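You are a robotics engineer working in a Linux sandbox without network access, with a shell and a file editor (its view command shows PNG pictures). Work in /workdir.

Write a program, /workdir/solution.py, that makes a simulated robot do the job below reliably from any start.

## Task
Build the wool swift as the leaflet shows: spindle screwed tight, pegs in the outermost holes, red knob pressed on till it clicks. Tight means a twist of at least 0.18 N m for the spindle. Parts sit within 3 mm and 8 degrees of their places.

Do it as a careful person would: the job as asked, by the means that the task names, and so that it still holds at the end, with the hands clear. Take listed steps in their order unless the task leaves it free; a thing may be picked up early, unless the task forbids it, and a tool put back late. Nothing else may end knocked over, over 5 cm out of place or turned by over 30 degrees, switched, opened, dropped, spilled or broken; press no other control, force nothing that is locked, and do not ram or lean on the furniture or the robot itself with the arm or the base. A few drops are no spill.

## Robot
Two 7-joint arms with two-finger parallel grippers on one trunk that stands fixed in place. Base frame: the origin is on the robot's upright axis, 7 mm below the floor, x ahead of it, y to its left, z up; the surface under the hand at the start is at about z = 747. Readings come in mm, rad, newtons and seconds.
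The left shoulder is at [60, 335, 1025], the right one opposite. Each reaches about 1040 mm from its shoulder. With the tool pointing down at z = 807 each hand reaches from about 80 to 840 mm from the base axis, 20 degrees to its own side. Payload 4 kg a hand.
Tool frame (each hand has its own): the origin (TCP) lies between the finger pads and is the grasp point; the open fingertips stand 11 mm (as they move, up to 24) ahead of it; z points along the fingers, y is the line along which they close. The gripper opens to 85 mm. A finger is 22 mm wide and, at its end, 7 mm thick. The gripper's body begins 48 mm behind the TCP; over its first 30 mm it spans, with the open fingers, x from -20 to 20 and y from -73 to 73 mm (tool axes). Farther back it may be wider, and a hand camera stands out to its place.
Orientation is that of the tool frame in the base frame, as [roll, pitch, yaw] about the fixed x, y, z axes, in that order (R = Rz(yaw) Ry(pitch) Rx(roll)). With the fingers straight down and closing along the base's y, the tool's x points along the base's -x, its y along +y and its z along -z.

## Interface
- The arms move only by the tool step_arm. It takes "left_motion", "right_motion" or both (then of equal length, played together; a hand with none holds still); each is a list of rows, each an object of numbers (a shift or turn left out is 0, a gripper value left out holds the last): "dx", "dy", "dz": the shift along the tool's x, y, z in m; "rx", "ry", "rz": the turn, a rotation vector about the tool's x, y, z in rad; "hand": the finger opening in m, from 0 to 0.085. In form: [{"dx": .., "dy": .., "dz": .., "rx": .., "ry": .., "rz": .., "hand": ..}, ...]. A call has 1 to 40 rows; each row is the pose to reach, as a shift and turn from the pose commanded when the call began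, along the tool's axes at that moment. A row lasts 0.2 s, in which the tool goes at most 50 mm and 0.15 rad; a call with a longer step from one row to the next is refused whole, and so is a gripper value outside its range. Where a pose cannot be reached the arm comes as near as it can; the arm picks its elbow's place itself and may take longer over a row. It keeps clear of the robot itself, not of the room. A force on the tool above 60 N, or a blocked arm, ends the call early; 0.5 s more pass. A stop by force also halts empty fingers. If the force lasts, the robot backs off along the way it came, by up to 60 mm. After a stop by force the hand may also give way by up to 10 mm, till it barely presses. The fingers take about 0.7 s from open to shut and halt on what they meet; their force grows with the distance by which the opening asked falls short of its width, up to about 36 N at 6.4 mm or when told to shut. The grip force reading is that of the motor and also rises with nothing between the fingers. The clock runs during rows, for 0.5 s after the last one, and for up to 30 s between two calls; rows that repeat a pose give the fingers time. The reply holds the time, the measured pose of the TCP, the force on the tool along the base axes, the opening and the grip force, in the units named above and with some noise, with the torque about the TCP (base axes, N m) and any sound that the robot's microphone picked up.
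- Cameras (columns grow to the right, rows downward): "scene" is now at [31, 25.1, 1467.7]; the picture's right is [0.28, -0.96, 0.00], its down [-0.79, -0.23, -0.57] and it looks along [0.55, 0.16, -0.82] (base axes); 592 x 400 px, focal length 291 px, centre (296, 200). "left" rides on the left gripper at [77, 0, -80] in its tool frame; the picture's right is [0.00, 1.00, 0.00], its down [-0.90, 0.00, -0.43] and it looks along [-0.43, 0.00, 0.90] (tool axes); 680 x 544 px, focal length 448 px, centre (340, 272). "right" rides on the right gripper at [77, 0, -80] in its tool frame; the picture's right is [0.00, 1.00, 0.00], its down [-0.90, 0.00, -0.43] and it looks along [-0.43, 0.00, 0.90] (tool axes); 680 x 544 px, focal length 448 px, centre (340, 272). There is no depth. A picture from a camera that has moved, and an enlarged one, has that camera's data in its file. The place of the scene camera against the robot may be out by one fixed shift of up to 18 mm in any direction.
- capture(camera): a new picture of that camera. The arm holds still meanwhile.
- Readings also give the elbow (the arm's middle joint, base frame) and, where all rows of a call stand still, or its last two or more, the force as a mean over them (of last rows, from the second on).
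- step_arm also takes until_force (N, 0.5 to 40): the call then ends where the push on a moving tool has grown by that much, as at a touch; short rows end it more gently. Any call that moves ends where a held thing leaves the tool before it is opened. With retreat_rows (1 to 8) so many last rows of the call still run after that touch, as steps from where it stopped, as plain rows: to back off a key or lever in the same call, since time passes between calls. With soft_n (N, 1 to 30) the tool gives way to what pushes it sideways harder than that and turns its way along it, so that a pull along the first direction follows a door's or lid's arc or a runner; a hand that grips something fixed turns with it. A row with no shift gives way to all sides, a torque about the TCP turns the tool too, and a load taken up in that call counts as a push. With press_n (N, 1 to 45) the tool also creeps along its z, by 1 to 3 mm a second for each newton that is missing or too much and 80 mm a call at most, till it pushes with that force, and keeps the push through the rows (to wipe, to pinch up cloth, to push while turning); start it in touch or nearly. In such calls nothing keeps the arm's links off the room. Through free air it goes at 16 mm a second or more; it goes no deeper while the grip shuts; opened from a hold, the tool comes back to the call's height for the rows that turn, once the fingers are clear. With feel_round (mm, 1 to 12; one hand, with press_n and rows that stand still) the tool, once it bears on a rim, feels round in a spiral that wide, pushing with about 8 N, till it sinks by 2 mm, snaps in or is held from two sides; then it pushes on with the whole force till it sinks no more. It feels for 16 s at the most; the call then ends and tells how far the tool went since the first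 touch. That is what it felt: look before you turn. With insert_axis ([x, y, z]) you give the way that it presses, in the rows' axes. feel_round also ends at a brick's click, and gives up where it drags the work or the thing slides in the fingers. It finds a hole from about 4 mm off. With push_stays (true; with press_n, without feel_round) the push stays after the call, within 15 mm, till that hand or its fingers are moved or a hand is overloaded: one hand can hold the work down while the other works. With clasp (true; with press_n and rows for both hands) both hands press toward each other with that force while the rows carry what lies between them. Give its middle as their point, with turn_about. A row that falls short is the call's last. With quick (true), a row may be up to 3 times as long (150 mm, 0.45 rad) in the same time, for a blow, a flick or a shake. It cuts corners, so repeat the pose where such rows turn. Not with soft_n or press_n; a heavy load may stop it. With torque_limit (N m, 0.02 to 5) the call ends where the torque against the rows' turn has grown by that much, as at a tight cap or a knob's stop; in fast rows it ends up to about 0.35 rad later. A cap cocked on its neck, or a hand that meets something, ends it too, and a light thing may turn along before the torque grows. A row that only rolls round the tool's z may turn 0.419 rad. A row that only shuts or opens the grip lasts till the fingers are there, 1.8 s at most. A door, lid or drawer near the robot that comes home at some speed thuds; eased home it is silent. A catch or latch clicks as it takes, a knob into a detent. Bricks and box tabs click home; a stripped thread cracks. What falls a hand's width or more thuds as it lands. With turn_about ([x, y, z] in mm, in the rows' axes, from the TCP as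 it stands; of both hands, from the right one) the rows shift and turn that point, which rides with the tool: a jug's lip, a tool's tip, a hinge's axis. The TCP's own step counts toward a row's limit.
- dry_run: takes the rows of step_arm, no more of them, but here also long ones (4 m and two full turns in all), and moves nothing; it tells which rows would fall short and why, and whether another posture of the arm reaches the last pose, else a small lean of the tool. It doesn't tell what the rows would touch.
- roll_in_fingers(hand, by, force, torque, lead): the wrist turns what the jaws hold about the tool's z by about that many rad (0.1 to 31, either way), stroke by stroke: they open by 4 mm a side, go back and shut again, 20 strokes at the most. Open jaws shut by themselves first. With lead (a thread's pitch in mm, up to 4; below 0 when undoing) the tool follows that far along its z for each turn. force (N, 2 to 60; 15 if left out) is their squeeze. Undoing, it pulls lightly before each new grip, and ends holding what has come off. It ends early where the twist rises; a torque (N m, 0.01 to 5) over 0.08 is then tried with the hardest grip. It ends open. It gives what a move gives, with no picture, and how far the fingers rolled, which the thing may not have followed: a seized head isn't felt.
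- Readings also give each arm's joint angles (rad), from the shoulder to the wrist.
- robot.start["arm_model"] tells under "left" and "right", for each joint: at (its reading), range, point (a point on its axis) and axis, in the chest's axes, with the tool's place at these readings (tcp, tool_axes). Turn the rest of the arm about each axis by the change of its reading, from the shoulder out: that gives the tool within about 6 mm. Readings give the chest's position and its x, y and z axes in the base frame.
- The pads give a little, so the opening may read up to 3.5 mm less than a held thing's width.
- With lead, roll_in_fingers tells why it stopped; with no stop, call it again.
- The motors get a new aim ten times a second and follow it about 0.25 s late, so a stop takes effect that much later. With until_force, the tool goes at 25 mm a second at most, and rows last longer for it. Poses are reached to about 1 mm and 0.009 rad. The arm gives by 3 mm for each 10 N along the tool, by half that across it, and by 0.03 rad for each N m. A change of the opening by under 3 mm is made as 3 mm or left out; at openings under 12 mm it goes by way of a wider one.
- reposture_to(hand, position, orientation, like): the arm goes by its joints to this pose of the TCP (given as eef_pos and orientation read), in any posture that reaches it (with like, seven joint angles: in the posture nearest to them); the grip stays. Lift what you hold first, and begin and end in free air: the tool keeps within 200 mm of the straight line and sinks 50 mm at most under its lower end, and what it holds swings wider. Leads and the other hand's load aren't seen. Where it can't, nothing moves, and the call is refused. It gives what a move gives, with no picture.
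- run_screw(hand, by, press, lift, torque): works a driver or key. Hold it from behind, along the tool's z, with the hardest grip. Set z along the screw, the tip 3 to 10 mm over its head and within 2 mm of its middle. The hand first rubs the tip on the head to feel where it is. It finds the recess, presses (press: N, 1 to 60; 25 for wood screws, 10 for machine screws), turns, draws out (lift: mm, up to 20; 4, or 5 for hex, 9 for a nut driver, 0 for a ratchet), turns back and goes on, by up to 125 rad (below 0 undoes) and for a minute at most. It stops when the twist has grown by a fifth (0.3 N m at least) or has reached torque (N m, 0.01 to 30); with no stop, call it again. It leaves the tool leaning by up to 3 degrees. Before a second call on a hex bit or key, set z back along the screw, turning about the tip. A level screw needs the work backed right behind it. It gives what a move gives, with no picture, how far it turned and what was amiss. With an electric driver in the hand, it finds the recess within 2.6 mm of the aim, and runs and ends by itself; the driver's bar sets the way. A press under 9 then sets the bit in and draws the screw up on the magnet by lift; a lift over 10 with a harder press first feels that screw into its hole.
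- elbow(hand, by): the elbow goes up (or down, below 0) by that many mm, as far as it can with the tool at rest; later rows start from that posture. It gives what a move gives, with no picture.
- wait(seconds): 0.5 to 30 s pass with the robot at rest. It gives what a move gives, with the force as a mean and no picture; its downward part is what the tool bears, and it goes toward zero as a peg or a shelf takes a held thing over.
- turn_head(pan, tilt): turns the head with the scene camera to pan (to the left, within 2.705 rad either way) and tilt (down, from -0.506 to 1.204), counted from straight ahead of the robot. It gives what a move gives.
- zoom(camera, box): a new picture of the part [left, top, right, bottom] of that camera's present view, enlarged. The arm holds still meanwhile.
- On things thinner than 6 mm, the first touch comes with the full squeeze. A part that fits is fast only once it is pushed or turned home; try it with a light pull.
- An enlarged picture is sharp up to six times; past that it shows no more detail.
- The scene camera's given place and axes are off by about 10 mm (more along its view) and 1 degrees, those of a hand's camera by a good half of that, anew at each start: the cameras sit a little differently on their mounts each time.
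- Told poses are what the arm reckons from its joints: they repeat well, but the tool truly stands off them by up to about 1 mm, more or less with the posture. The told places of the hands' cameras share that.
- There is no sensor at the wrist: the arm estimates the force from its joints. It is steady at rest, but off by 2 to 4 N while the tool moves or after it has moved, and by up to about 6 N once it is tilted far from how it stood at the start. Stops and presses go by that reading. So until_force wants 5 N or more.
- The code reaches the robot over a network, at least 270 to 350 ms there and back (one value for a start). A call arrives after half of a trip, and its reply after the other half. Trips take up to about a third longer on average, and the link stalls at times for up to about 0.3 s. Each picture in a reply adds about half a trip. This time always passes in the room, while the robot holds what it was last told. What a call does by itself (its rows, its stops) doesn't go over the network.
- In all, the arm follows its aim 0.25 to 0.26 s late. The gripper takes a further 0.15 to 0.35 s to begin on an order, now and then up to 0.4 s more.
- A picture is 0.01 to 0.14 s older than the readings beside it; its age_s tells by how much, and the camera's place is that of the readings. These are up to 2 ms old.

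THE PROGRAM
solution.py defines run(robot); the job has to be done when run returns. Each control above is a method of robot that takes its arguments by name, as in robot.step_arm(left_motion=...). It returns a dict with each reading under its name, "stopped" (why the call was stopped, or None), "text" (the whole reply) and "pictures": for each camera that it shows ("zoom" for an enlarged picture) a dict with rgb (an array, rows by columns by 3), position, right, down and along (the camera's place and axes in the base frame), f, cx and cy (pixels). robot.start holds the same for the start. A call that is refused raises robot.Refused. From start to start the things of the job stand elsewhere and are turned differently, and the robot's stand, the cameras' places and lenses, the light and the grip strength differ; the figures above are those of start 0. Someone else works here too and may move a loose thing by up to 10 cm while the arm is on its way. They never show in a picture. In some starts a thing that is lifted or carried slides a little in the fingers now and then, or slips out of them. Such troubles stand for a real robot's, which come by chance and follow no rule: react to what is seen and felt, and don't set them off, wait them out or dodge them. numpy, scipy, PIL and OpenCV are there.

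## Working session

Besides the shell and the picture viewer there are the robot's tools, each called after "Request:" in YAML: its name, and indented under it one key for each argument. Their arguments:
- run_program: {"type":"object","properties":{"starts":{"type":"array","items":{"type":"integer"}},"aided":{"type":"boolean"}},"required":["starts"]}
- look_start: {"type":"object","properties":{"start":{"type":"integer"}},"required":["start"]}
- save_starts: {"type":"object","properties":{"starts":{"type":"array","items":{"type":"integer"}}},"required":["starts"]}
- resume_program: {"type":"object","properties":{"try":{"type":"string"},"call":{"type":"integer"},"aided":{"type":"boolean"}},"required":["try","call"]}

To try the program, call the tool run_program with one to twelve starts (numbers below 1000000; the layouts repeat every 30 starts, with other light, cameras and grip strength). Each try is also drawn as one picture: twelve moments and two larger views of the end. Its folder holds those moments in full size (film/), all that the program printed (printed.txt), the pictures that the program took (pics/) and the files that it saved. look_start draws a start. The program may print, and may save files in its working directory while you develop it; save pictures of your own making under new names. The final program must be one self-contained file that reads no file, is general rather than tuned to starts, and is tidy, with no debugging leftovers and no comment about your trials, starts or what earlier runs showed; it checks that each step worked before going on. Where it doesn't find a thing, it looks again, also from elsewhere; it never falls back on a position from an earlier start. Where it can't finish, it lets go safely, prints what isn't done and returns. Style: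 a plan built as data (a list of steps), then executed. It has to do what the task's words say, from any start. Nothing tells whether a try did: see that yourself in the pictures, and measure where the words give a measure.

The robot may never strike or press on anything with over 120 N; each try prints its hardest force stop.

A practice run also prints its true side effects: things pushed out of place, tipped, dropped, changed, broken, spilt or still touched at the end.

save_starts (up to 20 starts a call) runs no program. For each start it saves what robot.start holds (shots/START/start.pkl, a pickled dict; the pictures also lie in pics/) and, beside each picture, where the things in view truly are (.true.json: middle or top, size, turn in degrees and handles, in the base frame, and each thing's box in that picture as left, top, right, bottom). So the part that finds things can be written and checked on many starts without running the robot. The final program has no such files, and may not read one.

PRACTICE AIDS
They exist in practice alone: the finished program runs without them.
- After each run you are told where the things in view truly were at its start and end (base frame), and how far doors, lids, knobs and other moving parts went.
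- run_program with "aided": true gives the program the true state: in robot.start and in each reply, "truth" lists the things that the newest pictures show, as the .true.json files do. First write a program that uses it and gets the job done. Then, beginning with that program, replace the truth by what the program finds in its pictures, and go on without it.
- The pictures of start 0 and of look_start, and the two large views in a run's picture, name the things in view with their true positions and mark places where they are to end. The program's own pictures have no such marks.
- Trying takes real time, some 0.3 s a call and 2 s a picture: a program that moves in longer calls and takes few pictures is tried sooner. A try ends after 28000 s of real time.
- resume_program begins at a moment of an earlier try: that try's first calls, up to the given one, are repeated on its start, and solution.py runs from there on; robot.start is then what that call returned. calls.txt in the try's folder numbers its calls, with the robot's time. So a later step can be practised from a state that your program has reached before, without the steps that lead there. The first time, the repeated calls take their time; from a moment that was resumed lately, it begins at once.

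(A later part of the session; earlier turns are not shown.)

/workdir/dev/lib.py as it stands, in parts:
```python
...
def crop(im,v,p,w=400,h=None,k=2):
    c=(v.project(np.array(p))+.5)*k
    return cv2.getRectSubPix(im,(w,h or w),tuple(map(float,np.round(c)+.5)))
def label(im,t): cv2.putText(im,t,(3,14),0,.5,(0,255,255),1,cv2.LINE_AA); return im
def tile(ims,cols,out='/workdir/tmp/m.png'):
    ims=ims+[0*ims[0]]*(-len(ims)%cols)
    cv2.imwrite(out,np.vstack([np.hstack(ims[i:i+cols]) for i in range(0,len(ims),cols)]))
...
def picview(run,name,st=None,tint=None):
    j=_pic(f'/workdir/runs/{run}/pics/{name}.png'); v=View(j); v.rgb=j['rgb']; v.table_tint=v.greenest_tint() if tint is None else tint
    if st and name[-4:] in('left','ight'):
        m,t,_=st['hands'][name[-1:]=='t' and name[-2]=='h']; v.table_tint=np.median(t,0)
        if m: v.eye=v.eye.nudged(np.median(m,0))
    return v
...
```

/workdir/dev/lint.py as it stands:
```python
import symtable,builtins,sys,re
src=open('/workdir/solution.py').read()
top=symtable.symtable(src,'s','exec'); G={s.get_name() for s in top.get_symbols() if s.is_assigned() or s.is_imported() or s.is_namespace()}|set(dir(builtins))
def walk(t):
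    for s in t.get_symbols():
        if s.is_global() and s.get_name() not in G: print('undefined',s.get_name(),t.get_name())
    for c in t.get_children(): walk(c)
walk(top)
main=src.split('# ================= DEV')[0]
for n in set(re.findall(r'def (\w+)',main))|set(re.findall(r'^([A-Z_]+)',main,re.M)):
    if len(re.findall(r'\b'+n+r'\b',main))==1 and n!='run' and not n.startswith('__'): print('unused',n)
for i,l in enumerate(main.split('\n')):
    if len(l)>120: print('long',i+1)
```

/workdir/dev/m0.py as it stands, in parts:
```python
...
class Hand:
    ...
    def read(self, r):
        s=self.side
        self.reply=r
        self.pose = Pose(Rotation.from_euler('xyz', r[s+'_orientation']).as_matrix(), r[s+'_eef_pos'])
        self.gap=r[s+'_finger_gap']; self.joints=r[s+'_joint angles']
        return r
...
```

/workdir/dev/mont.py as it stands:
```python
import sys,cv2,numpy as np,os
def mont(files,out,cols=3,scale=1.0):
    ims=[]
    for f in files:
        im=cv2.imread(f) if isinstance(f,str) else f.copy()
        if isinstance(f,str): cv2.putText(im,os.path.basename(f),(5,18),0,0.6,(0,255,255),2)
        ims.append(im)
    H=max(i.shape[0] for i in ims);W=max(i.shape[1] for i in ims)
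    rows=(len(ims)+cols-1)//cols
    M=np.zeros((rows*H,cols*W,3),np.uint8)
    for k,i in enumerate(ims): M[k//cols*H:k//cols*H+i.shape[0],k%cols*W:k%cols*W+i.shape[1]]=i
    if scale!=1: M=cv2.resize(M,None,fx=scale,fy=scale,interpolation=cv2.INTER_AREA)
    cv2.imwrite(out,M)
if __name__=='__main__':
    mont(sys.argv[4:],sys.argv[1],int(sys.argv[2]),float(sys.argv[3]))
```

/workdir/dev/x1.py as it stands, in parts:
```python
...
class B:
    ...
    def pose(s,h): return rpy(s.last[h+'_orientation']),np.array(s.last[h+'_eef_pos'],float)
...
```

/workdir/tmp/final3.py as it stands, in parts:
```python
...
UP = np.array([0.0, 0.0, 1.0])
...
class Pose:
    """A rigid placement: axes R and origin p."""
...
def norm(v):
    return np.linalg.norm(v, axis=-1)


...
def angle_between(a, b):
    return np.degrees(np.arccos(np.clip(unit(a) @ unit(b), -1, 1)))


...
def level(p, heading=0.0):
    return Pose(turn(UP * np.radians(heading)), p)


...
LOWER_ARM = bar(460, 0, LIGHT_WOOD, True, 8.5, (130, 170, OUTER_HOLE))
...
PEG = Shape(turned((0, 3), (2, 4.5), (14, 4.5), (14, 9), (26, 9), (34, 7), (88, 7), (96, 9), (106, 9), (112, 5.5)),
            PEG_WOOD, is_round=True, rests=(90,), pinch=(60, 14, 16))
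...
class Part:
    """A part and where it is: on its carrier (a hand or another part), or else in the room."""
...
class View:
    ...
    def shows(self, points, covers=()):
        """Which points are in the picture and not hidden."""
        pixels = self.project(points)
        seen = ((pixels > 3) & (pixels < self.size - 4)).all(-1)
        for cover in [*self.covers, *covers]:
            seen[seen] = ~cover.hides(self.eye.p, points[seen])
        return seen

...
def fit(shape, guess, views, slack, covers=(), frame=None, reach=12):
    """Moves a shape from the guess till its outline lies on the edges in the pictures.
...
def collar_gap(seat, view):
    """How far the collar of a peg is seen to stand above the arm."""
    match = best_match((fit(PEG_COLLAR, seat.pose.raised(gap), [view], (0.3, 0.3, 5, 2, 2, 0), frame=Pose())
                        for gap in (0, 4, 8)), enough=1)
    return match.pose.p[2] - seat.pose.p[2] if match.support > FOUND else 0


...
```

Request:
run_program:
  starts: [134,135,136,137,138,139,142,154,160,148,153,159]

```text
start 134: the program ran to its end; ended at 1105 s after 422 calls; force stops 0; side effects: none; picture: runs/057_start134/film.png
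truly, at the start (base frame, mm): swift base middle [502.0, 9.0, 743.0], turned -161.0 degrees; cross foot middle [539.0, 130.0, 743.0], turned -163.0 degrees; thick washer middle [649.0, -329.0, 759.0], turned -173.0 degrees; swift arm middle [589.0, 253.0, 742.0], turned -1.0 degrees; swift arm middle [551.0, 353.0, 742.0], turned 1.0 degrees; skein peg middle [561.0, -275.0, 796.0], turned -173.0 degrees; skein peg middle [611.0, -269.0, 796.0], turned -173.0 degrees; skein peg middle [660.0, -262.0, 796.0], turned -173.0 degrees; skein peg middle [710.0, -256.0, 796.0], turned -173.0 degrees; spindle middle [454.0, -134.0, 753.0], turned -173.0 degrees; red knob middle [715.0, -321.0, 765.0], turned -83.0 degrees; drilled block middle [640.0, -300.0, 747.0], turned -83.0 degrees
truly, at the end (base frame, mm): swift base middle [486.0, 29.0, 743.0], turned -167.0 degrees; cross foot middle [486.0, 29.0, 743.0], turned 105.0 degrees; thick washer middle [486.0, 29.0, 797.0], turned -69.0 degrees; swift arm middle [486.0, 29.0, 809.0], turned 148.0 degrees; swift arm middle [486.0, 29.0, 809.0], turned -122.0 degrees; skein peg middle [597.0, 207.0, 859.0], turned 13.0 degrees; skein peg middle [309.0, 141.0, 859.0], turned 28.0 degrees; skein peg middle [663.0, -84.0, 859.0], turned -93.0 degrees; skein peg middle [375.0, -150.0, 859.0], turned 179.0 degrees; spindle middle [486.0, 29.0, 784.0], turned 165.0 degrees; red knob middle [486.0, 29.0, 830.0], turned 27.0 degrees; drilled block middle [640.0, -301.0, 747.0], turned -83.0 degrees
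The swift is built.

start 135: the program ran to its end; ended at 1389 s after 555 calls; force stops 0; side effects: none; picture: runs/057_start135/film.png
truly, at the start (base frame, mm): swift base middle [514.0, -76.0, 753.0], turned 56.0 degrees; cross foot middle [699.0, 155.0, 753.0], turned 174.0 degrees; thick washer middle [415.0, -373.0, 769.0], turned 178.0 degrees; swift arm middle [571.0, 290.0, 752.0], turned -4.0 degrees; swift arm middle [574.0, 374.0, 752.0], turned -13.0 degrees; skein peg middle [337.0, -306.0, 806.0], turned 178.0 degrees; skein peg middle [387.0, -307.0, 806.0], turned 178.0 degrees; skein peg middle [437.0, -309.0, 806.0], turned 178.0 degrees; skein peg middle [487.0, -311.0, 806.0], turned 178.0 degrees; spindle middle [622.0, -474.0, 763.0], turned 57.0 degrees; red knob middle [482.0, -376.0, 775.0], turned -92.0 degrees; drilled block middle [411.0, -343.0, 757.0], turned -92.0 degrees; leaflet middle [758.0, -169.0, 877.0], turned -94.0 degrees
truly, at the end (base frame, mm): swift base middle [435.0, 80.0, 753.0], turned 121.0 degrees; cross foot middle [435.0, 80.0, 753.0], turned -150.0 degrees; thick washer middle [435.0, 80.0, 807.0], turned -6.0 degrees; swift arm middle [435.0, 80.0, 819.0], turned -105.0 degrees; swift arm middle [435.0, 80.0, 819.0], turned -15.0 degrees; skein peg middle [232.0, 134.0, 870.0], turned 106.0 degrees; skein peg middle [489.0, 283.0, 869.0], turned 15.0 degrees; skein peg middle [637.0, 27.0, 870.0], turned -91.0 degrees; skein peg middle [382.0, -122.0, 869.0], turned -180.0 degrees; spindle middle [435.0, 80.0, 794.0], turned -139.0 degrees; red knob middle [434.0, 79.0, 839.0], turned 61.0 degrees; drilled block middle [411.0, -342.0, 757.0], turned -92.0 degrees; wool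 ball middle [765.0, -564.0, 774.0], turned -137.0 degrees; wool ball middle [816.0, -470.0, 774.0], turned 173.0 degrees
put the washer on: the right hand was stopped: stopped in row 10 (right hand): the held thing left the tool; the commanded pose is now the measured one
put the lower arm on: the left hand was stopped: stopped in row 5 (left hand): the held thing left the tool; the commanded pose is now the measured one
The swift is built.

start 136: the program ran to its end; ended at 1177 s after 453 calls; force stops 0; side effects: none; picture: runs/057_start136/film.png
truly, at the start (base frame, mm): swift base middle [580.0, 193.0, 751.0], turned -177.0 degrees; cross foot middle [577.0, 62.0, 751.0], turned 158.0 degrees; thick washer middle [580.0, -291.0, 767.0], turned -179.0 degrees; swift arm middle [633.0, 249.0, 750.0], turned -1.0 degrees; swift arm middle [733.0, 330.0, 750.0], turned 2.0 degrees; skein peg middle [498.0, -228.0, 804.0], turned -179.0 degrees; skein peg middle [548.0, -227.0, 804.0], turned -179.0 degrees; skein peg middle [598.0, -225.0, 804.0], turned -179.0 degrees; skein peg middle [648.0, -224.0, 804.0], turned -179.0 degrees; spindle middle [654.0, -366.0, 761.0], turned 90.0 degrees; red knob middle [647.0, -289.0, 773.0], turned -89.0 degrees; drilled block middle [574.0, -261.0, 755.0], turned -89.0 degrees; leaflet middle [886.0, -173.0, 875.0], turned -106.0 degrees
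truly, at the end (base frame, mm): swift base middle [530.0, 62.0, 751.0], turned 120.0 degrees; cross foot middle [530.0, 62.0, 751.0], turned -151.0 degrees; thick washer middle [530.0, 61.0, 805.0], turned -76.0 degrees; swift arm middle [530.0, 61.0, 817.0], turned 76.0 degrees; swift arm middle [530.0, 62.0, 817.0], turned 166.0 degrees; skein peg middle [734.0, 11.0, 867.0], turned -61.0 degrees; skein peg middle [581.0, 265.0, 867.0], turned 1.0 degrees; skein peg middle [326.0, 112.0, 867.0], turned 92.0 degrees; skein peg middle [479.0, -144.0, 868.0], turned -164.0 degrees; spindle middle [530.0, 62.0, 792.0], turned -125.0 degrees; red knob middle [530.0, 62.0, 837.0], turned 16.0 degrees; drilled block middle [573.0, -261.0, 755.0], turned -89.0 degrees
The swift is built.

start 137: the program ran to its end; ended at 1309 s after 493 calls; force stops 0; side effects: none; picture: runs/057_start137/film.png
truly, at the start (base frame, mm): swift base middle [594.0, -127.0, 758.0], turned -25.0 degrees; cross foot middle [381.0, 28.0, 758.0], turned -78.0 degrees; thick washer middle [497.0, -378.0, 773.0], turned -162.0 degrees; swift arm middle [563.0, 258.0, 757.0], turned 12.0 degrees; swift arm middle [500.0, 387.0, 757.0], turned -3.0 degrees; skein peg middle [401.0, -342.0, 811.0], turned -162.0 degrees; skein peg middle [448.0, -326.0, 811.0], turned -162.0 degrees; skein peg middle [496.0, -310.0, 811.0], turned -162.0 degrees; skein peg middle [543.0, -295.0, 811.0], turned -162.0 degrees; spindle middle [665.0, -277.0, 768.0], turned -76.0 degrees; red knob middle [561.0, -357.0, 780.0], turned -72.0 degrees; drilled block middle [483.0, -351.0, 762.0], turned -72.0 degrees; wool ball middle [835.0, -520.0, 779.0], turned -128.0 degrees
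truly, at the end (base frame, mm): swift base middle [502.0, 30.0, 758.0], turned 105.0 degrees; cross foot middle [502.0, 30.0, 758.0], turned -166.0 degrees; thick washer middle [502.0, 30.0, 811.0], turned -59.0 degrees; swift arm middle [502.0, 30.0, 824.0], turned 60.0 degrees; swift arm middle [502.0, 30.0, 824.0], turned 151.0 degrees; skein peg middle [686.0, -70.0, 874.0], turned -89.0 degrees; skein peg middle [606.0, 213.0, 874.0], turned 1.0 degrees; skein peg middle [318.0, 131.0, 874.0], turned 92.0 degrees; skein peg middle [398.0, -153.0, 874.0], turned -152.0 degrees; spindle middle [502.0, 30.0, 798.0], turned -119.0 degrees; red knob middle [502.0, 30.0, 844.0], turned 30.0 degrees; drilled block middle [482.0, -352.0, 762.0], turned -71.0 degrees; wool ball middle [835.0, -520.0, 779.0], turned -128.0 degrees
The swift is built.

start 138: the program ran to its end; ended at 1237 s after 472 calls; force stops 0; side effects: none; picture: runs/057_start138/film.png
truly, at the start (base frame, mm): swift base middle [395.0, -128.0, 742.0], turned 173.0 degrees; cross foot middle [527.0, 59.0, 742.0], turned -100.0 degrees; thick washer middle [487.0, -384.0, 757.0], turned -172.0 degrees; swift arm middle [525.0, 263.0, 741.0], turned -5.0 degrees; swift arm middle [516.0, 354.0, 741.0], turned -4.0 degrees; skein peg middle [399.0, -331.0, 795.0], turned -172.0 degrees; skein peg middle [448.0, -324.0, 795.0], turned -172.0 degrees; skein peg middle [498.0, -317.0, 795.0], turned -172.0 degrees; skein peg middle [547.0, -310.0, 795.0], turned -172.0 degrees; spindle middle [584.0, -514.0, 751.0], turned -15.0 degrees; red knob middle [553.0, -374.0, 764.0], turned -82.0 degrees; drilled block middle [478.0, -355.0, 746.0], turned -82.0 degrees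; wool ball middle [778.0, -590.0, 763.0], turned -132.0 degrees; wool ball middle [822.0, -492.0, 763.0], turned 178.0 degrees
truly, at the end (base frame, mm): swift base middle [424.0, 59.0, 742.0], turned 75.0 degrees; cross foot middle [424.0, 59.0, 742.0], turned 164.0 degrees; thick washer middle [424.0, 59.0, 795.0], turned -46.0 degrees; swift arm middle [424.0, 60.0, 807.0], turned 120.0 degrees; swift arm middle [424.0, 60.0, 807.0], turned 31.0 degrees; skein peg middle [604.0, 169.0, 858.0], turned -88.0 degrees; skein peg middle [318.0, 241.0, 858.0], turned 0.0 degrees; skein peg middle [245.0, -49.0, 858.0], turned 91.0 degrees; skein peg middle [530.0, -122.0, 858.0], turned -150.0 degrees; spindle middle [424.0, 59.0, 782.0], turned 16.0 degrees; red knob middle [424.0, 59.0, 828.0], turned 44.0 degrees; drilled block middle [478.0, -355.0, 746.0], turned -82.0 degrees; wool ball middle [778.0, -590.0, 763.0], turned -132.0 degrees; wool ball middle [822.0, -492.0, 763.0], turned 178.0 degrees
cross the foot over the base: the right hand was stopped: stopped in row 5 (right hand): the held thing left the tool; the commanded pose is now the measured one
The swift is built.

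start 139: the program ran to its end; ended at 1160 s after 444 calls; force stops 0; side effects: none; picture: runs/057_start139/film.png
truly, at the start (base frame, mm): swift base middle [546.0, -42.0, 742.0], turned -89.0 degrees; cross foot middle [690.0, 431.0, 742.0], turned -174.0 degrees; thick washer middle [606.0, -343.0, 758.0], turned -170.0 degrees; swift arm middle [668.0, 248.0, 741.0], turned 7.0 degrees; swift arm middle [738.0, 345.0, 741.0], turned -2.0 degrees; skein peg middle [515.0, -294.0, 795.0], turned -170.0 degrees; skein peg middle [564.0, -285.0, 795.0], turned -170.0 degrees; skein peg middle [613.0, -276.0, 795.0], turned -170.0 degrees; skein peg middle [663.0, -267.0, 795.0], turned -170.0 degrees; spindle middle [740.0, -100.0, 752.0], turned 59.0 degrees; red knob middle [671.0, -331.0, 764.0], turned -80.0 degrees; drilled block middle [595.0, -315.0, 746.0], turned -80.0 degrees
truly, at the end (base frame, mm): swift base middle [543.0, 30.0, 742.0], turned -60.0 degrees; cross foot middle [543.0, 30.0, 742.0], turned -150.0 degrees; thick washer middle [543.0, 30.0, 796.0], turned -77.0 degrees; swift arm middle [542.0, 30.0, 808.0], turned 76.0 degrees; swift arm middle [543.0, 30.0, 808.0], turned 167.0 degrees; skein peg middle [747.0, -18.0, 858.0], turned -88.0 degrees; skein peg middle [593.0, 233.0, 858.0], turned -14.0 degrees; skein peg middle [338.0, 77.0, 858.0], turned 77.0 degrees; skein peg middle [491.0, -175.0, 858.0], turned -165.0 degrees; spindle middle [543.0, 30.0, 783.0], turned 163.0 degrees; red knob middle [543.0, 30.0, 828.0], turned 16.0 degrees; drilled block middle [595.0, -315.0, 746.0], turned -79.0 degrees
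The swift is built.

start 142: the program ran to its end; ended at 1244 s after 488 calls; force stops 0; side effects: none; picture: runs/057_start142/film.png
truly, at the start (base frame, mm): swift base middle [548.0, 17.0, 752.0], turned -67.0 degrees; cross foot middle [498.0, 250.0, 752.0], turned 10.0 degrees; thick washer middle [472.0, -306.0, 768.0], turned 156.0 degrees; swift arm middle [571.0, 340.0, 751.0], turned 2.0 degrees; swift arm middle [556.0, 448.0, 751.0], turned 4.0 degrees; skein peg middle [425.0, -214.0, 805.0], turned 156.0 degrees; skein peg middle [471.0, -234.0, 805.0], turned 156.0 degrees; skein peg middle [517.0, -255.0, 805.0], turned 156.0 degrees; skein peg middle [562.0, -275.0, 805.0], turned 156.0 degrees; spindle middle [701.0, -109.0, 762.0], turned -156.0 degrees; red knob middle [533.0, -333.0, 774.0], turned -114.0 degrees; drilled block middle [479.0, -276.0, 756.0], turned -114.0 degrees; wool ball middle [888.0, -462.0, 773.0], turned -127.0 degrees; wool ball middle [922.0, -360.0, 773.0], turned -177.0 degrees
truly, at the end (base frame, mm): swift base middle [474.0, 78.0, 752.0], turned -32.0 degrees; cross foot middle [474.0, 78.0, 752.0], turned -120.0 degrees; thick washer middle [474.0, 78.0, 806.0], turned -71.0 degrees; swift arm middle [474.0, 78.0, 818.0], turned 15.0 degrees; swift arm middle [474.0, 78.0, 818.0], turned 103.0 degrees; skein peg middle [677.0, 131.0, 868.0], turned -90.0 degrees; skein peg middle [426.0, 281.0, 868.0], turned -2.0 degrees; skein peg middle [271.0, 25.0, 868.0], turned 90.0 degrees; skein peg middle [522.0, -126.0, 868.0], turned 161.0 degrees; spindle middle [474.0, 78.0, 793.0], turned 129.0 degrees; red knob middle [474.0, 78.0, 838.0], turned 14.0 degrees; drilled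 block middle [479.0, -275.0, 756.0], turned -115.0 degrees
The swift is built.

start 154: the program ran to its end; ended at 1256 s after 468 calls; force stops 0; side effects: none; picture: runs/057_start154/film.png
truly, at the start (base frame, mm): swift base middle [638.0, -102.0, 751.0], turned 41.0 degrees; cross foot middle [491.0, -67.0, 751.0], turned -89.0 degrees; thick washer middle [585.0, -353.0, 767.0], turned 176.0 degrees; swift arm middle [643.0, 239.0, 750.0], turned 2.0 degrees; swift arm middle [634.0, 364.0, 750.0], turned 4.0 degrees; skein peg middle [509.0, -282.0, 804.0], turned 176.0 degrees; skein peg middle [559.0, -286.0, 804.0], turned 176.0 degrees; skein peg middle [609.0, -289.0, 804.0], turned 176.0 degrees; skein peg middle [659.0, -292.0, 804.0], turned 176.0 degrees; spindle middle [629.0, -495.0, 761.0], turned 5.0 degrees; red knob middle [652.0, -357.0, 773.0], turned -94.0 degrees; drilled block middle [582.0, -322.0, 755.0], turned -94.0 degrees
truly, at the end (base frame, mm): swift base middle [469.0, 15.0, 752.0], turned -17.0 degrees; cross foot middle [469.0, 15.0, 751.0], turned -105.0 degrees; thick washer middle [469.0, 14.0, 805.0], turned -47.0 degrees; swift arm middle [469.0, 15.0, 817.0], turned 29.0 degrees; swift arm middle [469.0, 15.0, 817.0], turned 119.0 degrees; skein peg middle [652.0, 118.0, 867.0], turned -90.0 degrees; skein peg middle [368.0, 199.0, 867.0], turned -1.0 degrees; skein peg middle [286.0, -88.0, 867.0], turned 90.0 degrees; skein peg middle [569.0, -170.0, 867.0], turned 179.0 degrees; spindle middle [469.0, 15.0, 792.0], turned -43.0 degrees; red knob middle [469.0, 15.0, 838.0], turned 43.0 degrees; drilled block middle [581.0, -323.0, 755.0], turned -94.0 degrees
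The swift is built.

start 160: the program ran to its end; ended at 1133 s after 437 calls; force stops 0; side effects: none; picture: runs/057_start160/film.png
truly, at the start (base frame, mm): swift base middle [565.0, 125.0, 740.0], turned -142.0 degrees; cross foot middle [534.0, 296.0, 740.0], turned 29.0 degrees; thick washer middle [449.0, -171.0, 755.0], turned -155.0 degrees; swift arm middle [461.0, 425.0, 739.0], turned 12.0 degrees; swift arm middle [480.0, 536.0, 739.0], turned 15.0 degrees; skein peg middle [349.0, -147.0, 793.0], turned -155.0 degrees; skein peg middle [394.0, -126.0, 793.0], turned -155.0 degrees; skein peg middle [439.0, -104.0, 793.0], turned -155.0 degrees; skein peg middle [484.0, -83.0, 793.0], turned -155.0 degrees; spindle middle [641.0, -46.0, 749.0], turned -78.0 degrees; red knob middle [510.0, -143.0, 762.0], turned -65.0 degrees; drilled block middle [432.0, -147.0, 744.0], turned -65.0 degrees; leaflet middle [825.0, 154.0, 863.0], turned -81.0 degrees
truly, at the end (base frame, mm): swift base middle [382.0, 176.0, 740.0], turned -44.0 degrees; cross foot middle [382.0, 176.0, 740.0], turned 46.0 degrees; thick washer middle [383.0, 176.0, 793.0], turned -51.0 degrees; swift arm middle [383.0, 176.0, 806.0], turned 0.0 degrees; swift arm middle [383.0, 176.0, 806.0], turned -90.0 degrees; skein peg middle [173.0, 176.0, 856.0], turned 106.0 degrees; skein peg middle [381.0, 386.0, 856.0], turned 16.0 degrees; skein peg middle [593.0, 176.0, 856.0], turned -90.0 degrees; skein peg middle [384.0, -34.0, 856.0], turned -148.0 degrees; spindle middle [382.0, 176.0, 780.0], turned 164.0 degrees; red knob middle [382.0, 176.0, 826.0], turned 32.0 degrees
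The swift is built.

start 148: the program ran to its end; ended at 1441 s after 559 calls; force stops 0; side effects: none; picture: runs/057_start148/film.png
truly, at the start (base frame, mm): swift base middle [500.0, 30.0, 754.0], turned 116.0 degrees; cross foot middle [322.0, 38.0, 754.0], turned 66.0 degrees; thick washer middle [438.0, -341.0, 769.0], turned 175.0 degrees; swift arm middle [503.0, 253.0, 753.0], turned 180.0 degrees; swift arm middle [455.0, 348.0, 753.0], turned -4.0 degrees; skein peg middle [364.0, -269.0, 807.0], turned 175.0 degrees; skein peg middle [414.0, -274.0, 807.0], turned 175.0 degrees; skein peg middle [463.0, -278.0, 807.0], turned 175.0 degrees; skein peg middle [513.0, -283.0, 807.0], turned 175.0 degrees; spindle middle [420.0, -171.0, 763.0], turned -98.0 degrees; red knob middle [504.0, -347.0, 776.0], turned -95.0 degrees; drilled block middle [435.0, -311.0, 758.0], turned -95.0 degrees; leaflet middle [790.0, -46.0, 878.0], turned -94.0 degrees
truly, at the end (base frame, mm): swift base middle [455.0, 48.0, 754.0], turned 74.0 degrees; cross foot middle [455.0, 48.0, 754.0], turned -15.0 degrees; thick washer middle [455.0, 48.0, 807.0], turned -74.0 degrees; swift arm middle [455.0, 49.0, 820.0], turned 30.0 degrees; swift arm middle [455.0, 49.0, 820.0], turned 119.0 degrees; skein peg middle [354.0, 232.0, 872.0], turned -1.0 degrees; skein peg middle [637.0, 153.0, 870.0], turned 30.0 degrees; skein peg middle [273.0, -55.0, 870.0], turned 90.0 degrees; skein peg middle [556.0, -135.0, 870.0], turned 180.0 degrees; spindle middle [455.0, 48.0, 794.0], turned -46.0 degrees; red knob middle [455.0, 48.0, 840.0], turned 132.0 degrees; drilled block middle [435.0, -311.0, 758.0], turned -95.0 degrees; wool ball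 middle [787.0, -585.0, 775.0], turned -129.0 degrees; wool ball middle [824.0, -484.0, 775.0], turned -179.0 degrees
put the washer on: the right hand was stopped: stopped in row 7 (right hand): the held thing left the tool; the commanded pose is now the measured one
press the knob on till it clicks: the right hand was stopped: stopped in row 5 (right hand): the held thing left the tool; the commanded pose is now the measured one
press the knob on till it clicks: the right fingers did not close on the part
The swift is built.

start 153: the program ran to its end; ended at 1225 s after 483 calls; force stops 0; side effects: none; picture: runs/057_start153/film.png
truly, at the start (base frame, mm): swift base middle [569.0, -26.0, 757.0], turned 41.0 degrees; cross foot middle [541.0, 115.0, 757.0], turned -169.0 degrees; thick washer middle [530.0, -379.0, 772.0], turned -168.0 degrees; swift arm middle [557.0, 295.0, 756.0], turned -2.0 degrees; swift arm middle [572.0, 401.0, 756.0], turned 13.0 degrees; skein peg middle [439.0, -333.0, 810.0], turned -168.0 degrees; skein peg middle [487.0, -322.0, 810.0], turned -168.0 degrees; skein peg middle [536.0, -312.0, 810.0], turned -168.0 degrees; skein peg middle [585.0, -301.0, 810.0], turned -168.0 degrees; spindle middle [684.0, -279.0, 766.0], turned 166.0 degrees; red knob middle [596.0, -365.0, 779.0], turned -78.0 degrees; drilled block middle [519.0, -351.0, 761.0], turned -78.0 degrees
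truly, at the end (base frame, mm): swift base middle [500.0, -15.0, 757.0], turned -17.0 degrees; cross foot middle [500.0, -15.0, 757.0], turned 74.0 degrees; thick washer middle [500.0, -14.0, 810.0], turned -50.0 degrees; swift arm middle [500.0, -15.0, 823.0], turned 29.0 degrees; swift arm middle [500.0, -15.0, 823.0], turned 118.0 degrees; skein peg middle [685.0, 86.0, 873.0], turned -106.0 degrees; skein peg middle [401.0, 170.0, 873.0], turned -17.0 degrees; skein peg middle [316.0, -115.0, 873.0], turned 74.0 degrees; skein peg middle [599.0, -199.0, 873.0], turned 149.0 degrees; spindle middle [500.0, -15.0, 797.0], turned -152.0 degrees; red knob middle [500.0, -15.0, 843.0], turned -47.0 degrees; drilled block middle [519.0, -351.0, 761.0], turned -78.0 degrees
press the knob on till it clicks: the right fingers did not close on the part
The swift is built.

start 159: the program ran to its end; ended at 1221 s after 482 calls; force stops 0; side effects: none; picture: runs/057_start159/film.png
truly, at the start (base frame, mm): swift base middle [562.0, -221.0, 749.0], turned 3.0 degrees; cross foot middle [625.0, 106.0, 749.0], turned -123.0 degrees; thick washer middle [576.0, -380.0, 765.0], turned -175.0 degrees; swift arm middle [699.0, 310.0, 748.0], turned -4.0 degrees; swift arm middle [722.0, 401.0, 748.0], turned -10.0 degrees; skein peg middle [491.0, -322.0, 802.0], turned -175.0 degrees; skein peg middle [541.0, -318.0, 802.0], turned -175.0 degrees; skein peg middle [591.0, -314.0, 802.0], turned -175.0 degrees; skein peg middle [640.0, -310.0, 802.0], turned -175.0 degrees; spindle middle [690.0, -107.0, 759.0], turned 154.0 degrees; red knob middle [643.0, -375.0, 771.0], turned -85.0 degrees; drilled block middle [569.0, -351.0, 753.0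], turned -85.0 degrees
truly, at the end (base frame, mm): swift base middle [506.0, -23.0, 749.0], turned -45.0 degrees; cross foot middle [506.0, -23.0, 749.0], turned -135.0 degrees; thick washer middle [506.0, -23.0, 803.0], turned -63.0 degrees; swift arm middle [506.0, -23.0, 815.0], turned 0.0 degrees; swift arm middle [506.0, -23.0, 815.0], turned 89.0 degrees; skein peg middle [716.0, -21.0, 865.0], turned -135.0 degrees; skein peg middle [508.0, 187.0, 865.0], turned -30.0 degrees; skein peg middle [296.0, -24.0, 865.0], turned 76.0 degrees; skein peg middle [504.0, -232.0, 865.0], turned -180.0 degrees; spindle middle [506.0, -23.0, 790.0], turned 151.0 degrees; red knob middle [506.0, -23.0, 835.0], turned 16.0 degrees; drilled block middle [568.0, -351.0, 753.0], turned -85.0 degrees
The swift is built.
```

```bash
cd /workdir && cat > tmp/h12.py <<'E'
exec(open('/workdir/dev/lib.py').read())
run='057_start148'; ims=[]
for f in sorted(glob.glob(f'/workdir/runs/{run}/pics/*_right.png')):
    n=os.path.basename(f)[:-4]
    if int(n[:3])<400: continue
    v=picview(run,n); p=np.array([556,-135,828.])
    if 35<angle_between(v.eye.p-p,UP)<65 and norm(v.eye.p-p)<320 and v.shows(p[None]).all() and v.eye.z[2]>-.8:
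        arm=fit(LOWER_ARM,level((455,49,812),119),[v],(4,4,1,0,2,4),reach=20); seat=Part('p',PEG,arm.pose@Pose(p=(-210,0,2)))
        m=fit(PEG,seat.pose,[v],(.6,.6,5,3,3,0),frame=Pose())
        print(n,'%.2f'%arm.support,'collar %.1f'%collar_gap(seat,v),'whole %.2f %.1f'%(m.support,m.pose.p[2]-seat.pose.p[2]))
        ims.append(label(crop(cv2.resize(v.rgb[...,::-1],None,fx=5,fy=5,interpolation=cv2.INTER_CUBIC),v,seat.pose.p+18*UP,300,k=5),n))
tile(ims,min(5,len(ims)))
E
export OMP_NUM_THREADS=1 OPENBLAS_NUM_THREADS=1; python tmp/h12.py
```

```text
474_right 0.53 collar 1.9 whole 0.86 3.0
561_right 0.53 collar 0.2 whole 0.88 0.5
602_right 0.50 collar 0.0 whole 0.88 0.3
```

View /workdir/tmp/m.png

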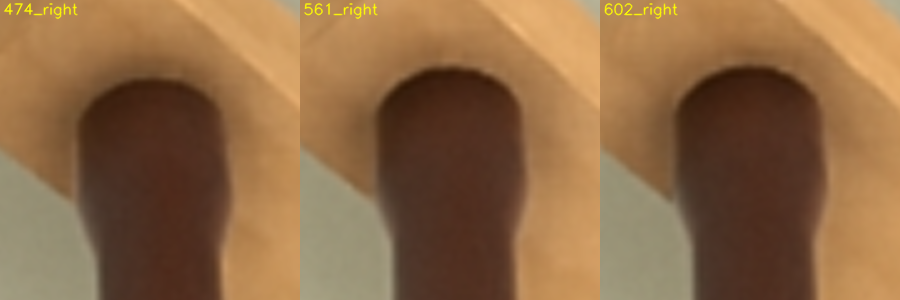

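View /workdir/runs/057_start148/film.png

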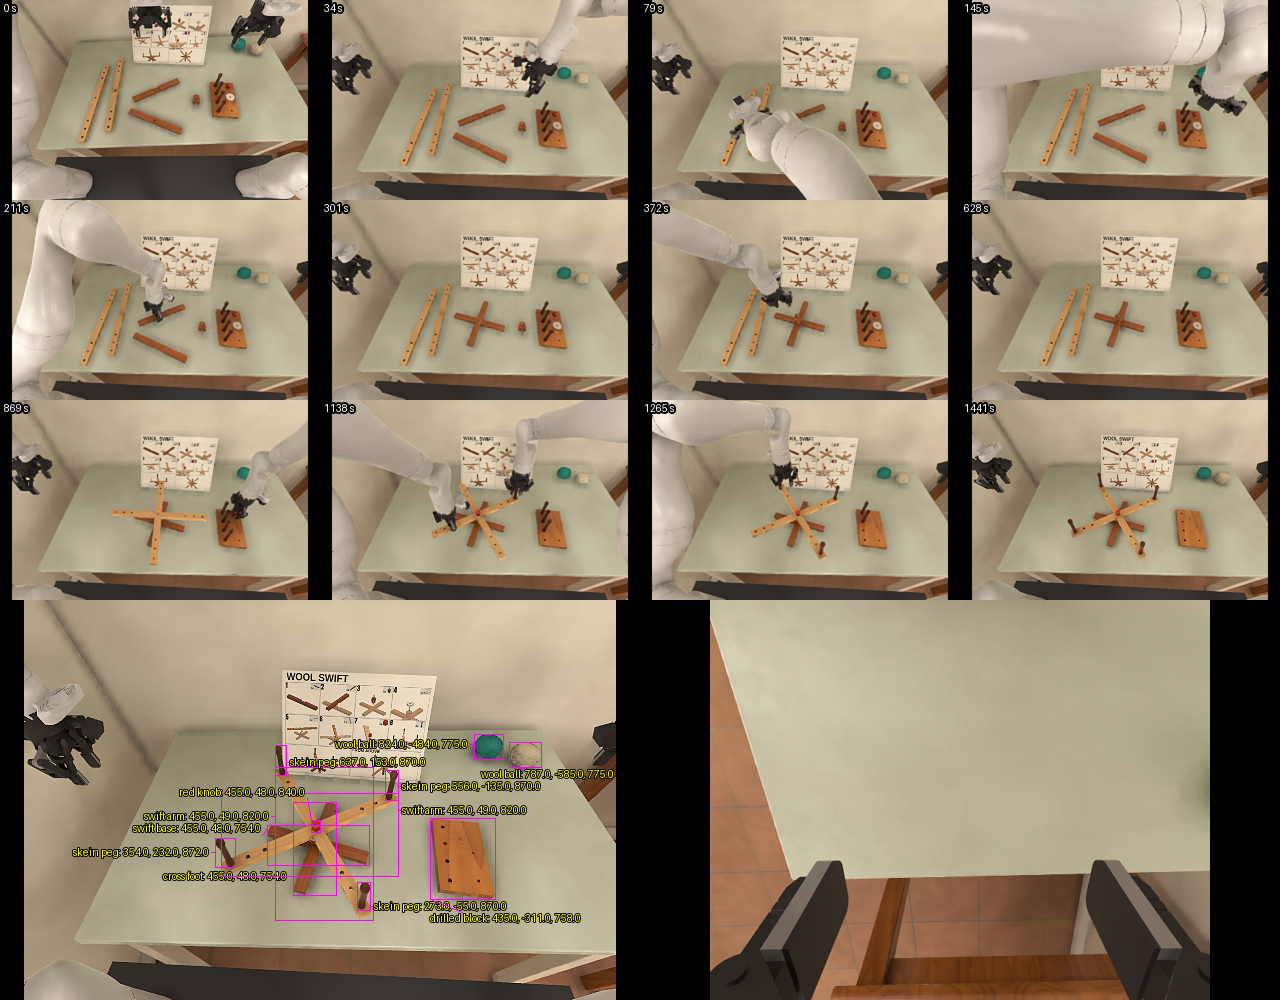

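```bash
cd /workdir && md5sum solution.py tmp/final3.py && cat src/*.py | md5sum && wc -l solution.py && python -c "import ast;ast.parse(open('solution.py').read());print('parses')" && grep -nE "open\(|truth|pickle|imwrite|\.save\(|DEV|np\.load" solution.py; python dev/lint.py 2>&1 | tail -5; sed -n 1,40p solution.py; tail -90 solution.py
```

```text
8d1453f610a16801825eaaca4ce11484  solution.py
8d1453f610a16801825eaaca4ce11484  tmp/final3.py
8d1453f610a16801825eaaca4ce11484  -
1852 solution.py
parses
"""Builds the wool swift in the leaflet's order. Lengths are in mm, angles in degrees."""
import copy
import itertools
import random
import re
from collections import deque
from contextlib import contextmanager, suppress
from dataclasses import dataclass

import cv2
import numpy as np
from scipy import ndimage
from scipy.spatial import KDTree
from scipy.spatial.transform import Rotation

# ---------------------------------------------------------------- geometry

UP = np.array([0.0, 0.0, 1.0])


class Trouble(Exception):
    """Something did not go as planned; the step may be tried again."""


class NoWay(Trouble):
    """No pose or path within reach and clear of everything was found."""


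class Stuck(Trouble):
    """An arm could not follow its path."""


class Pose:
    """A rigid placement: axes R and origin p."""

    def __init__(self, R=None, p=(0, 0, 0)):
        self.R = np.eye(3) if R is None else np.asarray(R, float)
        self.p = np.asarray(p, float)

    def __matmul__(self, other):
                with suppress(Stuck):
                    hand.move(hand.pose.raised(45), 10)
        for hand in self.hands:
            if hand.is_shut and not (hand.load and hand.gap > 3):
                self.let_go(hand)
        for hand in self.hands:
            if hand.load and not keep_load:
                self.lay_down(hand, self.resting_places(hand.load))

    def stand_clear(self):
        self.free_hands()
        for hand in self.hands:
            self.park(hand)

    def give_up(self):
        """Stands clear as best it can; a load that cannot be laid aside is lowered where it is."""
        with suppress(Trouble):
            return self.stand_clear()
        for hand in self.hands:
            with suppress(Trouble):
                if hand.load:
                    hand.lower(hand.pose.p[2] + self.table.height - hand.load.skin[:, 2].min(), 8, 3)
            with suppress(Trouble):
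                if hand.is_shut:
                    self.let_go(hand)
                self.park(hand)

    def check_swift(self):
        """Whether the crossed feet, or the arms that hide them, are seen in their place; the arms may have spun."""
        feet = self.base, self.parts["foot"]
        if feet[1].carrier is not self.base:
            return False
        view = self.view_of(self.base.middle, 380)
        spins = [level((0, 0, 0), spin) for spin in sorted(range(-90, 90, 5), key=abs)]
        if self.lower_arm.carrier is self.base and self.check(self.lower_arm, view, (2, 3, 1, 0, 2, 4), moves=spins):
            return True
        return any(self.check_bars([foot], view) for foot in feet)

    def take_stock(self):
        """After trouble: frees the hands and finds everything anew, first what was lost in mid-air."""
        with suppress(NoWay):
            self.free_hands(keep_load=self.setbacks % 2)
        loose = [part for part in self.others() if not part.carrier]
        if self.check_swift():
            loose.remove(self.base)
        for part in sorted(loose, key=lambda part: -part.skin[:, 2].min()):
            self.find(part)
        for part in loose:
            if part.name in JOINTS:
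                self.is_on(part)
        self.check_block()


PLAN = [
    ("find the parts", Builder.survey),
    ("lay the base where there is room", Builder.lay_base),
    ("cross the foot over the base", Builder.fit_part, "foot"),
    ("screw the spindle in tight", Builder.screw_in_spindle),
    ("put the washer on", Builder.fit_part, "washer"),
    ("put the lower arm on", Builder.fit_lower_arm),
    ("cross the upper arm over it", Builder.fit_part, "upper arm"),
    ("press the knob on till it clicks", Builder.click_on_knob),
    *[(f"push {name} into an outermost hole", Builder.fit_peg) for name in PEGS],
    ("press the knob on again if it has popped off", Builder.click_on_knob),
    ("stand clear", Builder.stand_clear),
]
ATTEMPTS = 8


def carry_out(builder, title, step, *arguments):
    for attempt in range(ATTEMPTS):
        builder.setbacks = attempt
        try:
            if attempt and step is not Builder.survey:
                builder.take_stock()
            step(builder, *arguments)
            return True
        except (Trouble, ValueError, IndexError, cv2.error) as trouble:
            print(f"{title}: {trouble}")
    return False


def run(robot):
    builder = Builder(robot)
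    for number, entry in enumerate(PLAN):
        if not carry_out(builder, *entry):
            print("Not done:", "; ".join(title for title, *_ in PLAN[number:]))
            builder.give_up()
            return
    print("The swift is built.")
```

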